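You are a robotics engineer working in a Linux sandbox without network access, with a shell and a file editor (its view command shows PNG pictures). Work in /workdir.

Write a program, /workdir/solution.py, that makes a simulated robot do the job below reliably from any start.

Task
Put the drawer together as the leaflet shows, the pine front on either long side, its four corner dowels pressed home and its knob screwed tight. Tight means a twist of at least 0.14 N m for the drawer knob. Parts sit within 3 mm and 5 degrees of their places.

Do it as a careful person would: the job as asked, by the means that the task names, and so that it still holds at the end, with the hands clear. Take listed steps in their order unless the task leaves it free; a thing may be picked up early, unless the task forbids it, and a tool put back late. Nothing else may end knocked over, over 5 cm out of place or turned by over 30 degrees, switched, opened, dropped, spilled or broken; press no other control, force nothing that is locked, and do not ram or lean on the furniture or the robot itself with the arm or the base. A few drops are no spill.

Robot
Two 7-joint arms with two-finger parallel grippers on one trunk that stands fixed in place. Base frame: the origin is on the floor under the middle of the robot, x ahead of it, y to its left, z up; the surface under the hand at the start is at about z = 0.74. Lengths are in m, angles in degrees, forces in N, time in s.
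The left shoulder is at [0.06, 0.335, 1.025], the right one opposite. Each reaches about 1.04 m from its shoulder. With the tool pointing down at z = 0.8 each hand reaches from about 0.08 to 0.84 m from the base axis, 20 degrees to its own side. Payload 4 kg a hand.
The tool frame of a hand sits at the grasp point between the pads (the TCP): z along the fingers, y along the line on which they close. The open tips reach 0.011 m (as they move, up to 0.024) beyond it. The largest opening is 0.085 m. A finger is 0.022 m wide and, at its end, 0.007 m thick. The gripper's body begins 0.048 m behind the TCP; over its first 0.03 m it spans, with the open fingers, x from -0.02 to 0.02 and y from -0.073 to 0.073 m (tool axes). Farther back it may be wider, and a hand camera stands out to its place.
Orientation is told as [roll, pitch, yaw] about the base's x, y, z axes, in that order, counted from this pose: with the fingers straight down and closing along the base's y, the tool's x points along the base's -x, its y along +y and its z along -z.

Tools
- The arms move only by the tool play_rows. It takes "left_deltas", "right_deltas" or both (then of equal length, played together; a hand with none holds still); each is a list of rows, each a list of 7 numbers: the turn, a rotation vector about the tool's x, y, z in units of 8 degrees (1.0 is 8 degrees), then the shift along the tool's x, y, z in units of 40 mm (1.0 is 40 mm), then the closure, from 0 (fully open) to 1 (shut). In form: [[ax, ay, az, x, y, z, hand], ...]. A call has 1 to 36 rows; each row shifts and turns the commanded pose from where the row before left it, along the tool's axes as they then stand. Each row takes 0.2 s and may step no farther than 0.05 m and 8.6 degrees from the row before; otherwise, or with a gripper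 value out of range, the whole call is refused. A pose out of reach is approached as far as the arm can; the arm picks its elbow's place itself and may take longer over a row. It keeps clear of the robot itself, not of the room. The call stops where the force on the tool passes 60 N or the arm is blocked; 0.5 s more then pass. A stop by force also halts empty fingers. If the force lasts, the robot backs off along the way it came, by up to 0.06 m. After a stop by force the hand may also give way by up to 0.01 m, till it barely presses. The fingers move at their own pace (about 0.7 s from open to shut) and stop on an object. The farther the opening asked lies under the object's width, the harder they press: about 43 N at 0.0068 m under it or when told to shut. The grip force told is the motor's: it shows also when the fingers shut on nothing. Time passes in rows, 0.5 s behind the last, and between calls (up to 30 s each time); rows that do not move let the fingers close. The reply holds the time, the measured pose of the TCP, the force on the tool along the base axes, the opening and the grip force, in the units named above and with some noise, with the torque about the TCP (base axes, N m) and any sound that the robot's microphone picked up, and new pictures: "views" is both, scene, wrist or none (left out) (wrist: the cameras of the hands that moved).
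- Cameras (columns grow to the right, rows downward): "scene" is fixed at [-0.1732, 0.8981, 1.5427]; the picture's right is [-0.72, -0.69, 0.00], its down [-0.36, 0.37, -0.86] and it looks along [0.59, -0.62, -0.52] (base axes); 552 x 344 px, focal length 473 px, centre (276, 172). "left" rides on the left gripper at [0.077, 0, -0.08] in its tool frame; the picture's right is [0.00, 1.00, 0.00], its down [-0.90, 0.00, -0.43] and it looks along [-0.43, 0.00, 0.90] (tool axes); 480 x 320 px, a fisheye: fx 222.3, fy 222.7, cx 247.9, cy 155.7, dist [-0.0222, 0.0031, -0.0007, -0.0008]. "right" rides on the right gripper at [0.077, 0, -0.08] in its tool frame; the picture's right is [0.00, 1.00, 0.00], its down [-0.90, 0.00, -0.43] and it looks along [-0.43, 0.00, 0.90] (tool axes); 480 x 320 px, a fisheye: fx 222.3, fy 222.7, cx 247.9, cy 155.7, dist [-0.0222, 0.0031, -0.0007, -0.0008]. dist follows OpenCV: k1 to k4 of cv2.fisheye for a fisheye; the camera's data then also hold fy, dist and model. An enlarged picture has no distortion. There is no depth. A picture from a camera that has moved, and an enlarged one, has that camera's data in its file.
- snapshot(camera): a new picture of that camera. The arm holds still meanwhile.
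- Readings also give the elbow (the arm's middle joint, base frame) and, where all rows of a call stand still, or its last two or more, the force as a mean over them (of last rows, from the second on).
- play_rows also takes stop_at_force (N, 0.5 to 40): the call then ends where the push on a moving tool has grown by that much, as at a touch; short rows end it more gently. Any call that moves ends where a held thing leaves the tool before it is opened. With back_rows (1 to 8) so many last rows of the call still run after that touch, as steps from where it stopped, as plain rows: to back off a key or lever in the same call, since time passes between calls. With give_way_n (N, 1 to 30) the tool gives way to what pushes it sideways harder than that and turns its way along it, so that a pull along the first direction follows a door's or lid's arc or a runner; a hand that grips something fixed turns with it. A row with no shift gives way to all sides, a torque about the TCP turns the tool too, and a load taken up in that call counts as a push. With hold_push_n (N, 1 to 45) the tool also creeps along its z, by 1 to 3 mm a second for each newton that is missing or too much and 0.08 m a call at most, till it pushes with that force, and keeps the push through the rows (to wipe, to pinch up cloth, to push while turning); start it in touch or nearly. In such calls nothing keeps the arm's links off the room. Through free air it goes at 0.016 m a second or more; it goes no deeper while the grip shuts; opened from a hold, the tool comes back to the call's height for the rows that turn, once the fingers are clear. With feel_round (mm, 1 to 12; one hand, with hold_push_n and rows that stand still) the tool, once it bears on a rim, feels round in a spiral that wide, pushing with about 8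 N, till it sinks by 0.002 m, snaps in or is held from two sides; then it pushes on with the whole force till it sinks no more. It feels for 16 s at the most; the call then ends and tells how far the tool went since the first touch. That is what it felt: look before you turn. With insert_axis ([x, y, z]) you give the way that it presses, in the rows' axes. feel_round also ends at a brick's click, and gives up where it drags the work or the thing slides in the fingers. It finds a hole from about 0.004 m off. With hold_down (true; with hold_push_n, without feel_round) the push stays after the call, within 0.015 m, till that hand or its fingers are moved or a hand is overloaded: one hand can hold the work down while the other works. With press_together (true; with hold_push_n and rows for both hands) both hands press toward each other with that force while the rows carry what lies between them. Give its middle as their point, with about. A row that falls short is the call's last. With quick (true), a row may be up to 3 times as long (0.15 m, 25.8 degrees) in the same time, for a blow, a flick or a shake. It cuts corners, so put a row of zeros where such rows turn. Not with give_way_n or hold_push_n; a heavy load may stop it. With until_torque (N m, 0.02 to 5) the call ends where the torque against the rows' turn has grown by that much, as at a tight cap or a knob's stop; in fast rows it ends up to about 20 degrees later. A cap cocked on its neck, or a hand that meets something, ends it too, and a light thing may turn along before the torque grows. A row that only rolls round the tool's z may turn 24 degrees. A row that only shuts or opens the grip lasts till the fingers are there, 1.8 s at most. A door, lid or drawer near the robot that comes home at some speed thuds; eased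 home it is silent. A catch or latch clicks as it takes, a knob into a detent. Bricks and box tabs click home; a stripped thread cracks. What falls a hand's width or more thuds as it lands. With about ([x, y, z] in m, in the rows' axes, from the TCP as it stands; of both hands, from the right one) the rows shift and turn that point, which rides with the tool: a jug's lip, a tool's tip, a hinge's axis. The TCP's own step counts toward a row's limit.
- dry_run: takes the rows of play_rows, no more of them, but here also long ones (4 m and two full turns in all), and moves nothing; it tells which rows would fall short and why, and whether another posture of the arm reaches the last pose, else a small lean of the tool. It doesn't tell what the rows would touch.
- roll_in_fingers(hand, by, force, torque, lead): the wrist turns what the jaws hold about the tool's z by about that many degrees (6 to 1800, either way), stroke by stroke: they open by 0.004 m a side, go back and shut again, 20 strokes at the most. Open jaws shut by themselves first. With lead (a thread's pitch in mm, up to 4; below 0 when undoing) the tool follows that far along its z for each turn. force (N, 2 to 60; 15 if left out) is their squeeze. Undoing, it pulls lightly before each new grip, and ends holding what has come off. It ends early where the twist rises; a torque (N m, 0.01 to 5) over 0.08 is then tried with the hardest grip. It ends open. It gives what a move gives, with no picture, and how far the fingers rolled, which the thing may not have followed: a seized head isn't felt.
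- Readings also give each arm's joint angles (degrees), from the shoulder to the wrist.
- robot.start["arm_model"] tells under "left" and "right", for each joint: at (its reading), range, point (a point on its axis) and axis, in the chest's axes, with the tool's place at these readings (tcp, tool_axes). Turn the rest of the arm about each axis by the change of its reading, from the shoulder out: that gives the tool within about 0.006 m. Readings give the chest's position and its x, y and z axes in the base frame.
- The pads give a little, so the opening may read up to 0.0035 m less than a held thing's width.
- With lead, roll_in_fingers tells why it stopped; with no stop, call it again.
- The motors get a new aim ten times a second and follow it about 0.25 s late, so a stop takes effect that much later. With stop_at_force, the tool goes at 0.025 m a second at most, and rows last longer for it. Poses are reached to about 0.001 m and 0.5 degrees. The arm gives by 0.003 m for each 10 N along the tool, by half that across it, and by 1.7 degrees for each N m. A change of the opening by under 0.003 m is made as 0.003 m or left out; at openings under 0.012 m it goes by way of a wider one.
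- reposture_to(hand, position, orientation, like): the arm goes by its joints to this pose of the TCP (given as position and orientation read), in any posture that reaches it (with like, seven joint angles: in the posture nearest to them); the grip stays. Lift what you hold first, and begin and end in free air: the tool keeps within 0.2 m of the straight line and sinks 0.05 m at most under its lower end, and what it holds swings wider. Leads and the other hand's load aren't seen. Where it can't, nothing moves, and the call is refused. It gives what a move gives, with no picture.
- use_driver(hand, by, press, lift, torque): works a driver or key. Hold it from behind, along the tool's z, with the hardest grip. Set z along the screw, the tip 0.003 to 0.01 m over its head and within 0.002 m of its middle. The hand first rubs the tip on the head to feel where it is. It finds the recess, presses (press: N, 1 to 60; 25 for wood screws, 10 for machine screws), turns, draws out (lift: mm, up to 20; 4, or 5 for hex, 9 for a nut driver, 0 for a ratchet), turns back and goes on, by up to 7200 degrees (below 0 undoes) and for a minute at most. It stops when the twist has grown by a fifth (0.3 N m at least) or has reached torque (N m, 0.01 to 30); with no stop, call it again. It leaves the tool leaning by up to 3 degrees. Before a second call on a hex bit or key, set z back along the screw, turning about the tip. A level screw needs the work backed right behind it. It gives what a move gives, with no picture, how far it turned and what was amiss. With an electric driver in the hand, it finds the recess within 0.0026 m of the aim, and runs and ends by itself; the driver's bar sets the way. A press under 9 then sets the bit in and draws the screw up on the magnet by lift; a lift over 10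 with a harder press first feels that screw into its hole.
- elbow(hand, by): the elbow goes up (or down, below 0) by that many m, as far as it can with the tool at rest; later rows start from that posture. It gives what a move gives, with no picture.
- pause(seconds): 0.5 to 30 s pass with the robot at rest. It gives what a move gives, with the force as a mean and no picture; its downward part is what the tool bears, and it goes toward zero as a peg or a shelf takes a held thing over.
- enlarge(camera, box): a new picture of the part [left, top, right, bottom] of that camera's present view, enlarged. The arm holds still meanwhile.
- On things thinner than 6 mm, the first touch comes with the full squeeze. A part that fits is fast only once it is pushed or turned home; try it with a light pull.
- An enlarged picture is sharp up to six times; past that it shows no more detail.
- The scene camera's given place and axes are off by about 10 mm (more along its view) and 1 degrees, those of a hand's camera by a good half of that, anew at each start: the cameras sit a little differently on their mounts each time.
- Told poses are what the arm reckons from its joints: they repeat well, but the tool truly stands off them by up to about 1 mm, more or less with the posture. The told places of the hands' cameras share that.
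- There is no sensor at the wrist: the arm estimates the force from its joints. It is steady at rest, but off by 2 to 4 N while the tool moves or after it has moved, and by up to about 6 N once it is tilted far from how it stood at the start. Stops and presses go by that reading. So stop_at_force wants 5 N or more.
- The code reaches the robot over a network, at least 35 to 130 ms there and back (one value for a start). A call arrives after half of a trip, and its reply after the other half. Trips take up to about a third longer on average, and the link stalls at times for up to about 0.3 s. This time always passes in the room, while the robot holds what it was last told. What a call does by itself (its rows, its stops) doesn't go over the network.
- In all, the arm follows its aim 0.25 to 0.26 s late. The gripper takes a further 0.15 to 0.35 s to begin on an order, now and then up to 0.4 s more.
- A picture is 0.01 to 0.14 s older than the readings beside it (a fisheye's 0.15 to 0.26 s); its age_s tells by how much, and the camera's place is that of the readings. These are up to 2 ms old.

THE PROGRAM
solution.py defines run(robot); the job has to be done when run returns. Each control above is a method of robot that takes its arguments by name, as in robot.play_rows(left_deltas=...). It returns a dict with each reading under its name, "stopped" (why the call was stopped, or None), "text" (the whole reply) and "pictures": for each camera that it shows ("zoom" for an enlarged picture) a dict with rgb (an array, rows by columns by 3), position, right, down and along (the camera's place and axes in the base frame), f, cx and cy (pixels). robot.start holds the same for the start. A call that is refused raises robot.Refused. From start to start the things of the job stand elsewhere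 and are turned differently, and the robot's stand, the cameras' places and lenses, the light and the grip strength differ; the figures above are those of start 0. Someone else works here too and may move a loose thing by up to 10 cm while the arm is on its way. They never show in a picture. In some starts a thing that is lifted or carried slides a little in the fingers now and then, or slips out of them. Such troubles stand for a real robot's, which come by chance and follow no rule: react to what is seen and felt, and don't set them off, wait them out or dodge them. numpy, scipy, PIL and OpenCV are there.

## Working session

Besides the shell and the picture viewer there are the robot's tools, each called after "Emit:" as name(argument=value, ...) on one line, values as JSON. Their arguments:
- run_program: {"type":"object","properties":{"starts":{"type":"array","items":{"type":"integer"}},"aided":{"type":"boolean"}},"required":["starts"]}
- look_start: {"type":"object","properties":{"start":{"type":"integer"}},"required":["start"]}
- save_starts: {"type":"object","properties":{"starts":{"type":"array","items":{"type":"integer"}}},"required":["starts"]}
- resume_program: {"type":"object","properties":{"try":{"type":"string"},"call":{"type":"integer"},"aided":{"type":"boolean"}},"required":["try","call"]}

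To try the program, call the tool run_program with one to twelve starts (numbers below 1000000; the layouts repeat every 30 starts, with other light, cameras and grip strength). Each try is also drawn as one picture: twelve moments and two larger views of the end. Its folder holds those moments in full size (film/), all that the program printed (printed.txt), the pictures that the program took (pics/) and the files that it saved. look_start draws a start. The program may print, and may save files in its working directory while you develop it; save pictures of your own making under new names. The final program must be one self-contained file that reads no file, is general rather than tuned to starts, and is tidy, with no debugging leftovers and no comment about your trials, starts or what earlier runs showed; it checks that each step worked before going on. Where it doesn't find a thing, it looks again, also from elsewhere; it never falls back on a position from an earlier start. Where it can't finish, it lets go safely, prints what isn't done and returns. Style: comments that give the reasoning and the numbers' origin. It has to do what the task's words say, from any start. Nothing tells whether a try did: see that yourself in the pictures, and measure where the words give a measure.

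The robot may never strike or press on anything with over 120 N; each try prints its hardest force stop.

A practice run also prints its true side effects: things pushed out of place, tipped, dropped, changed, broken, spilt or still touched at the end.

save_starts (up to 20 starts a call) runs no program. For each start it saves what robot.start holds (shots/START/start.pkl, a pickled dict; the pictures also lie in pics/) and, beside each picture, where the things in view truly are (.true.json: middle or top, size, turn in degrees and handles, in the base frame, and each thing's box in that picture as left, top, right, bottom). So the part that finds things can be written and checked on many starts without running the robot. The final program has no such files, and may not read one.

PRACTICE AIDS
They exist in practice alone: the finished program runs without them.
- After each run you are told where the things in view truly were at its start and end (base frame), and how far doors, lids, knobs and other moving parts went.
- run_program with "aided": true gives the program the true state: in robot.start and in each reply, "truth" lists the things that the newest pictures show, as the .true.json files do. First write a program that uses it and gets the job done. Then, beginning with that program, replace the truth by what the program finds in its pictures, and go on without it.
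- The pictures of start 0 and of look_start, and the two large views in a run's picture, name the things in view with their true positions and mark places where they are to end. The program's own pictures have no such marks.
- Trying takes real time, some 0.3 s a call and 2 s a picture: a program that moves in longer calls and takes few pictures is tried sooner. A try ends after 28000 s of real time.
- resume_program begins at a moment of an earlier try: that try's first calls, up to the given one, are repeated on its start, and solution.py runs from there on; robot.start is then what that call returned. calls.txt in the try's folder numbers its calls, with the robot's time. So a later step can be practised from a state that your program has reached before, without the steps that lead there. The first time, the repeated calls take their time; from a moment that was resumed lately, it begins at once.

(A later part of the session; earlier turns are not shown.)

```bash
cd /workdir && wc -l src/*.py dev/*.py && cat src/a_geom.py src/b_hand.py
```

```text
    72 src/a_geom.py
   150 src/b_hand.py
   182 src/c_shapes.py
   183 src/d_vision.py
   257 src/e_plan.py
   205 src/f_search.py
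   275 src/g_scene.py
   410 src/h_job.py
    50 dev/base.py
   114 dev/base2.py
    88 dev/dbg.py
    18 dev/e1.py
    22 dev/e2.py
    19 dev/e3.py
    58 dev/e4.py
    31 dev/lib.py
    81 dev/mock.py
    14 dev/mont.py
    15 dev/p1.py
    12 dev/p2.py
    13 dev/show.py
     8 dev/t1.py
    12 dev/t10.py
    18 dev/t11.py
     8 dev/t12.py
     7 dev/t13.py
    11 dev/t14.py
    25 dev/t15.py
    10 dev/t16.py
    15 dev/t2.py
    22 dev/t3.py
    53 dev/t4.py
     5 dev/t5.py
    15 dev/t6.py
    18 dev/t7.py
    21 dev/t8.py
     6 dev/t9.py
    56 dev/vis0.py
  2579 total
import itertools
from collections import namedtuple
from copy import copy
from functools import cached_property, lru_cache

import cv2
import numpy as np
from numpy.linalg import inv, norm
from scipy.ndimage import gaussian_filter1d
from scipy.optimize import least_squares
from scipy.spatial.transform import Rotation

MM = 0.001


# ---------------------------------------------------------------- poses (4 x 4 matrices, metres)

def shift(x=0.0, y=0.0, z=0.0):
    pose = np.eye(4)
    pose[:3, 3] = x, y, z
    return pose


def spin(vector):
    """The turn by a rotation vector in degrees."""
    pose = np.eye(4)
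    pose[:3, :3] = Rotation.from_rotvec(np.radians(vector)).as_matrix()
    return pose


def turn(axis, degrees):
    return spin(np.eye(3)["xyz".index(axis)] * degrees)


def spin_of(pose):
    return np.degrees(Rotation.from_matrix(pose[:3, :3]).as_rotvec())


def up(height):
    return shift(z=height)


def carry(pose, points):
    return np.asarray(points, float) @ pose[:3, :3].T + pose[:3, 3]


def about(point, pose):
    """The motion `pose`, done about `point` instead of the origin."""
    return shift(*point) @ pose @ shift(*-np.asarray(point))


def unit(vectors):
    return vectors / (norm(vectors, axis=-1, keepdims=True) + 1e-12)


def swing(a, b):
    """Rotation vector (degrees) of the shortest turn from direction a to direction b."""
    axis = np.cross(a, b)
    return axis / (norm(axis) + 1e-12) * np.degrees(np.arctan2(norm(axis), np.dot(a, b)))


def heading(vector):
    return np.degrees(np.arctan2(vector[1], vector[0]))


def wrap(degrees, period=360):
    return (degrees + period / 2) % period - period / 2


def aiming(point, bearing, tilt=0.0):
    """Tool at `point`, fingers down, its camera toward `bearing`; `tilt` raises the camera."""
    return shift(*point) @ turn("z", bearing) @ turn("x", 180) @ turn("y", tilt)


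# ---------------------------------------------------------------- the arms

OPENING = 0.085     # largest opening of the jaws
UPPER_ARM, FOREARM, WRIST = 0.421, 0.314, 0.31     # shoulder - elbow - wrist - TCP, from the arm model
CAMERA = shift(0.077, 0, -0.08) @ turn("y", -25.5) @ turn("z", 90)      # its axes: right, down, along
SHORT_OF = "out of reach"       # a reply's words for a row that fell short, which ends the call
JOINT_ENDS = np.array([175, 126, 175, 145, 175, 117, 175])


class Hand:
    """One arm. `aim` mirrors the pose that the robot was last told, since rows are relative."""

    def __init__(self, robot, readings, name):
        self.robot, self.readings, self.name = robot, readings, name
        self.side = 1 if name == "left" else -1
        self.shoulder = np.array([0.06, 0.335 * self.side, 1.025])
        self.mount = np.eye(4)      # the camera's true place on the hand, from its nominal one
        self.bias = np.zeros(3)     # what makes the two arms' reckonings agree
        self.failures = []          # tool poses that did not work
        self.aim = self.pose
        self.closure = 0.0
        self.heard = ""

    def call(self, control, **arguments):
        reply = getattr(self.robot, control)(**arguments)
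        self.readings.update(reply)
        self.heard += " ".join(line for line in reply["text"].splitlines() if "heard" in line)
        return reply

    @property
    def pose(self):
        angles = Rotation.from_euler("xyz", self.readings[self.name + "_orientation"], degrees=True)
        return shift(*self.bias + self.readings[self.name + "_position"]) @ spin(np.degrees(angles.as_rotvec())) @ turn("y", 180)

    @property
    def width(self):
        return self.readings[self.name + "_width"]

    @property
    def force(self):
        return np.array(self.readings[self.name + "_wrist_force"])

    @property
    def moment(self):
        return np.array(self.readings[self.name + "_moment"])

    @property
    def joints(self):
        return np.array(self.readings[self.name + "_joint angles"])

    def limbs(self, poses):
        """The elbow and the wrist for tool poses, with the elbow as high as it goes."""
        wrist = poses[..., :3, 3] - WRIST * poses[..., :3, 2]
        arm, length = unit(wrist - self.shoulder), norm(wrist - self.shoulder, axis=-1, keepdims=True)
        along = (UPPER_ARM ** 2 - FOREARM ** 2 + length ** 2) / (2 * length)
        lift = unit(np.array([0, 0, 1]) - arm * arm[..., 2:]) * np.sqrt(np.maximum(UPPER_ARM ** 2 - along ** 2, 0))
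        return self.shoulder + arm * along + lift, wrist

    def raise_elbow(self):
        """The arm lets its elbow drift sideways; the plans count on its being up."""
        if self.limbs(self.aim)[0][2] - self.readings[self.name + "_elbow"][2] > 0.035:
            self.call("elbow", hand=self.name, by=0.4)
            self.aim = self.pose

    def miss(self, goal):
        """How far the tool stands from `goal`: shift (m) and turn (degrees), base axes."""
        pose = self.pose
        return pose[:3, 3] - goal[:3, 3], spin_of(pose @ inv(goal))

    def shunned(self, poses):
        """A cost for poses like those that failed, so that the next attempt is a different one."""
        return sum(3 * np.exp(-(((poses - failure) * [4, 4, 4, 60]) ** 2).sum((-1, -2))) for failure in self.failures)

    def rows(self, goals, step, degrees):
        """Rows through `goals`, and the aim after each. The robot rounds a row to 0.1 mm, so
        the same is done here and the remainder goes into the next row."""
        rows, aims = [], [self.aim]
        for start, goal in zip([self.aim, *goals], goals):
            way, twist = goal[:3, 3] - start[:3, 3], spin_of(inv(start) @ goal)
            count = int(max(1, np.ceil(max(norm(way) / step, norm(twist) / degrees) - 0.02)))
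            for part in np.arange(1, count + 1) / count:
                delta = inv(aims[-1]) @ shift(*way * part) @ start @ spin(twist * part)
                move, rotate = np.round(delta[:3, 3], 4), np.round(spin_of(delta), 2)
                rows.append([*map(float, rotate / 8), *map(float, move / 0.04), self.closure])
                aims.append(aims[-1] @ shift(*move) @ spin(rotate))
        return rows, aims

    def go(self, *goals, step=0.04, degrees=8, rest=0, width=None, **options):
        """Moves through `goals`, then stands for `rest` rows. Returns why it was stopped, or None."""
        if width is not None:
            self.closure = float(np.clip(1 - width / OPENING, 0, 1))
        rows, aims = self.rows([*goals, *[goals[-1]] * rest], step, degrees)
        for first in range(0, len(rows), 36):
            reply = self.call("play_rows", **{self.name + "_deltas": rows[first:first + 36]}, **options)
            stopped = reply["stopped"] or next((line for line in reply["text"].splitlines() if SHORT_OF in line), None)
            if stopped:
                self.aim = self.pose
                return stopped
        self.aim = aims[-1]
        return None

    def jaws(self, width):
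        return self.go(self.aim, width=width)

    def settle(self, goal, within=0.4 * MM, tries=3):
        """Goes to `goal` in free air and works off what joint friction leaves (up to 1 mm)."""
        stopped = self.go(goal, rest=2)
        for _ in range(tries):
            off, twisted = self.miss(goal)
            if stopped or (abs(off).max() < within and abs(twisted).max() < 0.25):
                break
            self.aim = self.aim @ inv(goal) @ self.pose
            stopped = self.go(goal, rest=2)
        return stopped

    def withdraw(self, height):
        """Goes straight up out of a contact, and takes the aim from where the tool then rests."""
        stopped = self.go(up(height) @ self.aim, step=0.02, rest=2)
        self.aim = self.pose
        return stopped

    def reposture(self, goal):
        """Goes to `goal` by the joints, into the posture with the elbow up and the wrist not flipped."""
        angles = Rotation.from_matrix((goal @ turn("y", 180))[:3, :3]).as_euler("xyz", degrees=True)
        outward = heading(goal[:3, 3] - self.shoulder)
        like = [-self.side * outward, 20, 0, 95, 0, 65, -self.side * (self.split(goal)[6] - outward)]
        self.call("reposture_to", hand=self.name, position=(goal[:3, 3] - self.bias).tolist(), orientation=angles.tolist(), like=like)
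        self.aim = self.pose

    def split(self, pose, twist=0.0):
        """A pose as (place, lean from straight down, bearing of the camera). The last joint is at its
        middle when the camera faces away from the shoulder, so the bearing is unwrapped `twist` from there."""
        lean = swing([0, 0, -1], pose[:3, 2])
        neutral = heading(pose[:3, 3] - self.shoulder) + twist
        bearing = neutral + wrap(heading((spin(-lean) @ pose)[:3, 0]) - neutral)
        return np.r_[pose[:3, 3], lean, bearing]

    def route(self, start, goal):
        """Poses from `start` to `goal` that turn the wrist the way round that its last joint allows."""
        a, b = self.split(start, np.clip(-self.side * self.joints[6], -25, 25)), self.split(goal)
        count = int(np.ceil(max(norm(b[:3] - a[:3]) / 0.04, (norm(b[3:6] - a[3:6]) + abs(b[6] - a[6])) / 8, 1)))
        steps = [a + (b - a) * part for part in np.arange(1, count + 1) / count]
        return [shift(*s[:3]) @ spin(s[3:6]) @ aiming([0, 0, 0], s[6]) for s in steps]

    def travel(self, goal, height=0.0, **options):
        """Rises to `height`, crosses over and comes down on `goal`."""
        start, end = (up(max(0.0, height - pose[2, 3])) @ pose for pose in (self.aim, goal))
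        return self.go(start, *self.route(start, end), goal, **options)
```

```bash
cd /workdir && cat src/c_shapes.py src/d_vision.py
```

```text
# ---------------------------------------------------------------- shapes (given in mm, kept in m)

def box(size, x=0.0, y=0.0, z=0.0):
    return np.array([x, y, z]) + np.outer([-0.5, 0.5], size)


def span(x, y, z):
    return np.sort(np.transpose([x, y, z]), axis=0).astype(float)


def inside(boxes, points, margin=0.0):
    points = np.asarray(points)[..., None, :]
    return ((points > boxes[:, 0] - margin) & (points < boxes[:, 1] + margin)).all(-1).any(-1)


def skin(boxes, spacing):
    """Points on the faces of the boxes."""
    points = [np.zeros((0, 3))]
    for low, high in boxes:
        ticks = [np.linspace(a, b, int(np.ceil((b - a) / spacing)) + 1) for a, b in zip(low, high)]
        grid = np.stack(np.meshgrid(*ticks), -1).reshape(-1, 3)
        points.append(grid[((grid == low) | (grid == high)).any(1)])
    return np.vstack(points)


def circle(radius, z, count):
    angles = np.linspace(0, 2 * np.pi, count + 1)
    return np.c_[radius * np.cos(angles), radius * np.sin(angles), np.full(count + 1, z)]


class Blocks:
    """Boxes less cuts. `holes` are (x, y, z, diameter) of bores' mouths, `pegs` only hide things."""

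    def __init__(self, stuff, blocks, cuts=(), holes=(), pegs=(), turns=(0,)):
        self.stuff, self.twins = stuff, [turn("z", angle) for angle in turns]
        blocks, cuts, self.pegs = (np.reshape(b, (-1, 2, 3)) * MM for b in (blocks, cuts, pegs))
        self.bounds = np.array([blocks.min((0, 1)), blocks.max((0, 1))])
        planes = [np.unique(np.round(np.r_[blocks, cuts][..., a], 6)) for a in range(3)]
        cells = np.stack(np.meshgrid(*[(p[1:] + p[:-1]) / 2 for p in planes], indexing="ij"), -1)
        solid = inside(blocks, cells) & ~inside(cuts, cells)
        self.boxes = self.merged(solid.copy(), planes) if len(cuts) else blocks
        self.lines, self.corners = self.outer_edges(solid, planes)
        self.pieces = np.vstack([self.cut_up(*line) for line in self.lines])
        for x, y, z, diameter in holes:
            rim = (circle(diameter / 2, z, 10) + [x, y, 0]) * MM
            self.pieces = np.r_[self.pieces, np.stack([rim[:-1], rim[1:]], 1)]
        self.marks = np.arange(len(self.pieces)) >= len(self.pieces) - 10 * len(holes)

    @cached_property
    def points(self):
        return skin(self.boxes, 2 * MM)

    @cached_property
    def surface(self):
        return np.r_[self.points, skin(self.pegs, 2 * MM)]

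    @staticmethod
    def merged(solid, planes):
        boxes = []
        while solid.any():
            low = np.argwhere(solid)[0]
            high = low + 1
            for step in np.eye(3, dtype=int):
                while (high + step <= solid.shape).all() and solid[tuple(map(slice, low, high + step))].all():
                    high = high + step
            solid[tuple(map(slice, low, high))] = False
            boxes.append([[p[i] for p, i in zip(planes, end)] for end in (low, high)])
        return np.array(boxes)

    @staticmethod
    def outer_edges(solid, planes):
        """Grid lines with just one solid cell round them, and the normals of their two faces."""
        lines, corners = [], []
        for a in range(3):
            order = [a, (a + 1) % 3, (a + 2) % 3]
            cells = np.pad(solid.transpose(order), 1).astype(int)
            quarters = {(i, j): cells[:, i:cells.shape[1] - 1 + i, j:cells.shape[2] - 1 + j] for i in (0, 1) for j in (0, 1)}
            for (i, j), quarter in quarters.items():
                steps = np.diff(quarter * (sum(quarters.values()) == 1), axis=0).transpose(1, 2, 0)
                for first, last in zip(np.argwhere(steps > 0), np.argwhere(steps < 0)):
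                    lines.append([[planes[k][np.roll(end, 1)[order.index(k)]] for k in range(3)] for end in (first, last)])
                    corners.append([np.eye(3)[order[1]] * (1 - 2 * i), np.eye(3)[order[2]] * (1 - 2 * j)])
        return np.array(lines), np.array(corners)

    @staticmethod
    def cut_up(a, b):
        """Pieces of up to 8 mm: long enough to average the chipboard's speckle out."""
        ends = np.linspace(a, b, int(np.ceil(norm(b - a) / (8 * MM))) + 1)
        return np.stack([ends[:-1], ends[1:]], 1)

    def outline(self, eye):
        return self.pieces, self.marks


class Turned:
    """A body of revolution about z, from (z, radius) pairs."""

    def __init__(self, stuff, profile, reversible=False):
        self.stuff = stuff
        self.twins = [turn("z", angle) @ turn("x", flip) for angle in range(0, 360, 15) for flip in (0, 180)[:1 + reversible]]
        z, radius = np.transpose(profile) * MM
        self.levels = np.unique(np.r_[z, np.arange(z[0], z[-1], MM)].round(6))
        self.radii = np.interp(self.levels, z, radius)
        self.points = self.surface = np.vstack([circle(r, level, 36) for level, r in zip(self.levels, self.radii)])
        self.bounds = np.array([self.points.min(0), self.points.max(0)])
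        self.pegs, self.boxes = self.bounds[None], np.zeros((0, 2, 3))
        self.profile = z, radius

    def outline(self, eye):
        """The silhouette from `eye`: rims and grazing lines, less what lies before or behind a cross-section."""
        z, radius = self.profile
        rims = [circle(r, level, 8 + int(r / MM)) for level, r in zip(z, radius)]
        pieces = [np.stack([rim[:-1], rim[1:]], 1) for rim in rims]
        ends = [np.c_[rim[:-1, :2] + rim[1:, :2]] for rim in rims]
        for rim, middle, r in zip(pieces, ends, radius):     # tangents instead of chords
            rim[..., :2] *= (2 * r / norm(middle, axis=1))[:, None, None]
        for k in range(len(z) - 1):
            slope = (radius[k + 1] - radius[k]) / (z[k + 1] - z[k])
            cosine = (radius[k] + slope * (eye[2] - z[k])) / (norm(eye[:2]) + 1e-9)
            if abs(cosine) < 1 and z[k + 1] - z[k] > 2 * MM:
                for angle in np.arctan2(eye[1], eye[0]) + np.array([-1, 1]) * np.arccos(cosine):
                    pieces.append(Blocks.cut_up(*[np.array([radius[j] * np.cos(angle), radius[j] * np.sin(angle), z[j]]) for j in (k, k + 1)]))
        pieces = np.vstack(pieces)
        rays = pieces.mean(1) - eye
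        crossings = eye[:2] + rays[:, None, :2] * ((self.levels - eye[2]) / (rays[:, 2:] + 1e-12))[..., None]
        free = (norm(crossings, axis=2) > self.radii - 0.1 * MM).all(1)
        return pieces[free], np.zeros(free.sum(), bool)


# The kit, as measured in enlarged pictures. Panels: x along them, y through them (grooves at +y), z up.
def grooves(places):
    return [box([6.7, 4, 48], x, 4) for x in places]


def long_wall(stuff, pegs=()):
    return Blocks(stuff, box([230, 12, 48]), grooves([-76, -26, 26, 76]) + [box([12.3, 12, 24], s * 108.85, 0, -12) for s in (-1, 1)],
                  [(s * 109, 0, 24, 6.3) for s in (-1, 1)], pegs)


SIDE = Blocks("wood", box([140, 12, 48]), grooves([-30, 30]) + [box([12.3, 12, 24], s * 63.85, 0, 12) for s in (-1, 1)],
              [(s * 64, 0, 0, 6.4) for s in (-1, 1)])
BACK = long_wall("wood")
FRONT = long_wall("pine", box([5, 11, 5], y=-11.5))
LONG = Blocks("wood", box([213, 6, 44]), [box([6.7, 6, 22.5], x, 0, 10.75) for x in (-76, -26, 26, 76)], turns=(0, 180))
SHORT = Blocks("wood", box([123, 6, 44]), [box([37.9, 6, 16], z=14)] + [box([6.7, 6, 22.5], x, 0, -10.75) for x in (-30, 30)],
               turns=(0, 180))
TROUGH = Blocks("walnut", box([203, 37, 18]), box([190, 27, 14], z=2), turns=(0, 180))
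DOWEL = Turned("walnut", [(-21.5, 1.8), (-20, 3), (20, 3), (21.5, 1.8)], reversible=True)
KNOB = Turned("yellow", [(-12, 8), (-9, 8), (-8, 6.5), (-1, 6.5), (2, 13), (9, 13), (12, 7)])

# The drawer's frame has its origin on top of the bottom's middle, x away from the robot.
SIGNS = [(1, 1), (-1, 1), (-1, -1), (1, -1)]
BOTTOM = Blocks("wood", box([140, 230, 9], z=-4.5),
                pegs=[box([6, 6, 10], sx * x, sy * y, 5) for x, y in ((64, 51), (47, 109)) for sx, sy in SIGNS])

# The board's frame is the drawer's when the bottom lies in the middle of its stops.
BOARD = Blocks("board", span([-105, 215], [-364, 364], [-24, -9]))
RACKS = Blocks("rack", [box([12, 30, 6], sx * 77, sy * 81, -6) for sx, sy in SIGNS] + [box([36, 14, 6], 0, s * 122.5, -6) for s in (-1, 1)]
               + [span([x - 9, x + 9], y, [-9, 9]) for x, y in ((-5, (-258, -144)), (115, (-258, -144)), (100, (249, 333)),
                                                                 (170, (249, 333)), (-75, (185, 331)), (15, (185, 331)))]
               + [span([x - 6, x + 6], [-338, -282], [-9, 3]) for x in (-5, 115)] + [span([86, 164], [160, 226], [-9, 9])],
               [span([-20, 130], [y - t, y + t], [-6, 9]) for y, t in ((-240, 6.7), (-198, 3.7), (-160, 3.7))]
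               + [span([85, 185], [y - 6.7, y + 6.7], [-6, 9]) for y in (267, 315)]
               + [span([-90, 30], [y - 3.7, y + 3.7], [-6, 9]) for y in (201, 239, 277, 315)])


def place(x, y, z, yaw=0):
    return shift(x * MM, y * MM, z * MM) @ turn("z", yaw)


class Thing:
    def __init__(self, name, shape, pose):
        self.name, self.shape, self.pose = name, shape, pose

    def at(self, pose):
        return Thing(self.name, self.shape, pose)

    @property
    def middle(self):
        return self.pose[:3, 3]


# ---------------------------------------------------------------- pictures and edge fitting

class View:
    """A picture of a hand's camera, the camera's true pose, and the hands that it may show."""

    def __init__(self, picture, hand, hands):
        self.picture, self.tool, self.name = picture, hand.pose, hand.name
        self.image = picture["rgb"].astype(np.float32)
        self.hands = [Thing(h.name, hull_at(h.width), h.pose) for h in hands]
        # The place is reckoned from the tool's reading, since that is what the moves go by.
        u, _, v = np.linalg.svd(np.c_[picture["right"], picture["down"], picture["along"]])
        self.camera = self.tool @ CAMERA
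        self.camera[:3, :3] = u @ v
        self.camera = self.tool @ hand.mount @ inv(self.tool) @ self.camera

    def through(self, camera):
        view = copy(self)
        view.camera = camera
        return view

    @property
    def eye(self):
        return self.camera[:3, 3]

    def project(self, points):
        local, lens = (np.asarray(points) - self.eye) @ self.camera[:3, :3], self.picture
        if lens.get("model") == "fisheye":
            radius = norm(local[..., :2], axis=-1, keepdims=True) + 1e-12
            angle = np.arctan2(radius, local[..., 2:])
            flat = local[..., :2] / radius * angle * np.polyval([*lens["dist"][::-1], 1], angle ** 2)
        else:
            flat = local[..., :2] / np.maximum(local[..., 2:], 1e-3)
        return flat * [lens["f"], lens.get("fy", lens["f"])] + [lens["cx"], lens["cy"]]

    def shows(self, pixels, margin=3):
        within = ((pixels > margin) & (pixels < np.array(self.image.shape[1::-1]) - margin)).all(-1)
        if self.picture.get("model") == "fisheye":       # the lens's circle ends about a radian from its axis
            within &= norm(pixels - [self.picture["cx"], self.picture["cy"]], axis=-1) < 0.95 * self.picture["f"]
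        return within

    def sample(self, pixels):
        grid = (pixels.reshape(len(pixels), -1, 2) - 0.5).astype(np.float32)
        return cv2.remap(self.image, grid, None, cv2.INTER_LINEAR, borderMode=cv2.BORDER_REPLICATE).reshape(*pixels.shape[:-1], 3)


def cast(things, eye, rays):
    """What unit rays meet first: distance, index of the thing (-1: none), face normal (0: a peg)."""
    depth, who, facing = np.full(len(rays), np.inf), np.full(len(rays), -1), np.zeros((len(rays), 3))
    for index, thing in enumerate(things):
        boxes = np.r_[thing.shape.boxes, thing.shape.pegs] - carry(inv(thing.pose), eye)
        slopes = 1 / (rays @ thing.pose[:3, :3] + 1e-12)
        a, b = boxes.min((0, 1)) * slopes, boxes.max((0, 1)) * slopes
        live = np.flatnonzero(np.maximum(np.minimum(a, b).max(1), 0) < np.minimum(np.maximum(a, b).min(1), depth))
        if not len(live):
            continue
        a, b = boxes[:, 0] * slopes[live, None], boxes[:, 1] * slopes[live, None]
        entry = np.minimum(a, b)
        near = entry.max(2)
        near[(near > np.maximum(a, b).min(2)) | (near < 0)] = np.inf
        first = near.argmin(1)
        rows = np.flatnonzero(near.min(1) < depth[live])
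        hit, first = live[rows], first[rows]
        depth[hit], who[hit] = near[rows, first], index
        facing[hit] = thing.pose[:3, :3].T[entry[rows, first].argmax(1)] * (first < len(thing.shape.boxes))[:, None]
    return depth, who, facing


class Edges:
    """The edges of `things` that a view should show, and the steps of colour found across each."""

    def __init__(self, view, things, others):
        self.view = view
        outlines = [thing.shape.outline(carry(inv(thing.pose), view.eye)) for thing in things]
        ends = np.vstack([carry(thing.pose, pieces) for thing, (pieces, _) in zip(things, outlines)])
        marks = np.concatenate([marks for _, marks in outlines])
        owner = np.repeat(np.arange(len(things)), [len(pieces) for pieces, _ in outlines])
        pixels = view.project(ends)
        keep = view.shows(pixels).all(1) & (norm(pixels[:, 1] - pixels[:, 0], axis=1) > 1.5)
        ends, marks, owner, pixels = ends[keep], marks[keep], owner[keep], pixels[keep]
        points, along = ends.mean(1), pixels[:, 1] - pixels[:, 0]
        middle, across = view.project(points), unit(along[:, ::-1] * [-1, 1])
        # pixels across the edge for each metre that the point moves
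        gain = np.stack([((view.project(points + step) - middle) * across).sum(1) for step in np.eye(3) * 1e-5], 1) * 1e5

        # What lies a pixel to either side tells whether the edge is in sight and how strong it should be.
        round_ones = np.array([isinstance(thing.shape, Turned) for thing in things])
        scene = [thing for thing, is_round in zip(things, round_ones) if not is_round] + list(others) + view.hands
        aside = gain / (gain ** 2).sum(1, keepdims=True)
        depth, who, facing = cast(scene, view.eye, unit(np.r_[points - aside, points + aside] - view.eye))
        depth, who, facing = depth.reshape(2, -1), who.reshape(2, -1), facing.reshape(2, -1, 3)
        stuff = np.array([thing.shape.stuff for thing in scene] + ["table"])[who]
        distance = norm(points - view.eye, axis=1)
        behind = depth - distance
        slack = 0.3 * MM + 3 * norm(aside, axis=1)
        own = who == (np.cumsum(~round_ones) - 1)[owner]
        flush = (stuff[0] == stuff[1]) & ((facing[0] * facing[1]).sum(1) ** 2 > 0.97)
        weight = np.where(stuff[0] != stuff[1], 1.0, np.where(flush, 0.25 * (abs(np.subtract(*np.minimum(behind, 1))) > 4 * slack), 0.6))
        weight = np.where(marks, 1.0, weight) * (own & (abs(behind) < 4 * slack)).any(0) * ((behind > -slack) | own & (behind > -4 * slack)).all(0) * (behind > -slack).any(0)
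        weight = np.where(round_ones[owner], 1.0 * (behind > -slack).all(0), weight)
        weight *= ~((who >= 0) & ~facing.any(2)).any(0) | round_ones[owner] & (behind > 0).all(0)
        weight *= np.minimum(norm(ends[:, 1] - ends[:, 0], axis=1) / (6 * MM), 1) ** 0.5 * np.minimum(norm(along, axis=1) / 6, 1)
        keep = weight > 0
        self.points, self.gain, self.weight, self.owner = points[keep], gain[keep], weight[keep], owner[keep]
        self.middle, self.along, self.across = middle[keep], along[keep], across[keep]
        self.stuff, self.own = stuff[:, keep], own[:, keep]

    def lever(self, frame):
        """Pixels across each edge for a shift (m) along and a turn (degrees) about the axes of `frame`."""
        moment = np.radians(np.cross(self.points - frame[:3, 3], self.gain))
        return np.c_[self.gain @ frame[:3, :3], moment @ frame[:3, :3]]

    def measure(self, reach, count=4):
        """Offsets (pixels) and strengths (0 to 1) of the clearest steps within `reach` of each edge."""
        if not len(reach):
            return np.zeros((2, 0, count))
        offsets = np.arange(-np.ceil(reach.max()) - 3, np.ceil(reach.max()) + 4)
        lengthwise = np.linspace(-0.4, 0.4, 9)[:, None, None] * self.along[:, None, None]
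        profile = self.view.sample(self.middle[:, None, None] + lengthwise + offsets[:, None] * self.across[:, None, None]).mean(1)
        slope = norm(gaussian_filter1d(profile, 1.0, axis=1, order=1, mode="nearest"), axis=2)
        contrast = slope / (norm(gaussian_filter1d(profile, 2.0, axis=1, mode="nearest"), axis=2) + 40)
        before, at, after = slope[:, :-2], slope[:, 1:-1], slope[:, 2:]
        where = offsets[1:-1] + 0.5 * (before - after) / np.minimum(before - 2 * at + after, -1e-6)
        strength = contrast[:, 1:-1] ** 2 / (contrast[:, 1:-1] ** 2 + 0.03 ** 2)
        strength *= (at >= before) & (at > after) & (abs(where) < reach[:, None])
        best = np.argsort(-strength, axis=1)[:, :count]
        return np.stack([np.take_along_axis(np.clip(where, -99, 99), best, 1), np.take_along_axis(strength, best, 1)])

    def shown(self):
        """For each edge, from 0 to 1: how clearly the picture has a step just there."""
        zero = np.zeros(len(self.weight))
        return agreement(zero, *self.measure(zero + 3), zero + 1.0)[0]


def moved(frame, motion):
    return frame @ shift(*motion[:3]) @ spin(motion[3:]) @ inv(frame)


def agreement(shifts, offsets, strengths, tolerance):
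    """For edges moved by `shifts` pixels: how well the best step of each agrees, and where it lies."""
    fits = strengths * np.exp(-0.5 * ((offsets - shifts[..., None]) / tolerance[..., None]) ** 2)
    best = fits.argmax(-1)
    return np.take_along_axis(fits, best[..., None], -1)[..., 0], offsets[np.arange(len(offsets)), best]


def solve(lever, weight, offsets, strengths, prior, starts):
    """The motion (in standard deviations, expected at `prior`) that lays the edges on the steps.
    Parallel edges lie close, so it starts from many guesses, each with a tolerance that shrinks."""
    guesses = np.random.default_rng(0).normal(size=(starts, lever.shape[1]))
    guesses[0] = 0
    wide = np.maximum(0.3 * norm(lever, axis=1), 1.0) if starts > 1 else np.ones(len(lever))
    squares = (lever[:, :, None] * lever[:, None]).reshape(len(lever), -1)
    for share in (1, 1, 0.7, 0.7, 0.4, 0.4, 0.2, 0, 0, 0):
        tolerance = wide ** share * 0.8
        fits, targets = agreement(guesses @ lever.T, offsets, strengths, tolerance)
        trust = weight * fits / tolerance ** 2
        normal = (trust @ squares).reshape(len(guesses), *[lever.shape[1]] * 2) + np.eye(lever.shape[1])
        scores = fits @ weight - 0.5 * ((guesses - prior) ** 2).sum(1)
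        guesses = np.linalg.solve(normal, ((trust * targets) @ lever + prior)[..., None])[..., 0]
    return guesses[scores.argmax()]


def fit(things, others, views, frame, doubt, starts=40):
    """The rigid motion that lays `things` on the views. `doubt`: the standard deviations of its
    shift (mm) along and its turn (degrees) about the axes of `frame`."""
    doubt = np.asarray(doubt, float) * [MM, MM, MM, 1, 1, 1]
    total = np.zeros(6)
    for breadth, tries in ((1.0, starts), (0.3, starts // 4 + 1), (0.0, 1)):
        edges = [Edges(view, [thing.at(moved(frame, total * doubt) @ thing.pose) for thing in things], others) for view in views]
        levers = [e.lever(moved(frame, total * doubt) @ frame) * doubt for e in edges]
        if sum(map(len, levers)) < 6:
            break
        steps = np.concatenate([e.measure(np.clip(2.5 * breadth * norm(lever, axis=1), 3, 50)) for e, lever in zip(edges, levers)], 1)
        total += solve(np.vstack(levers), np.concatenate([e.weight for e in edges]), *steps, -total, tries)
    return moved(frame, total * doubt)


def evidence(things, others, views):
    """The weight of the edges that should show, and the share of it that does."""
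    edges = [Edges(view, things, others) for view in views]
    expected = sum(e.weight.sum() for e in edges)
    return expected, sum(e.shown() @ e.weight for e in edges) / (expected + 1e-9)
```

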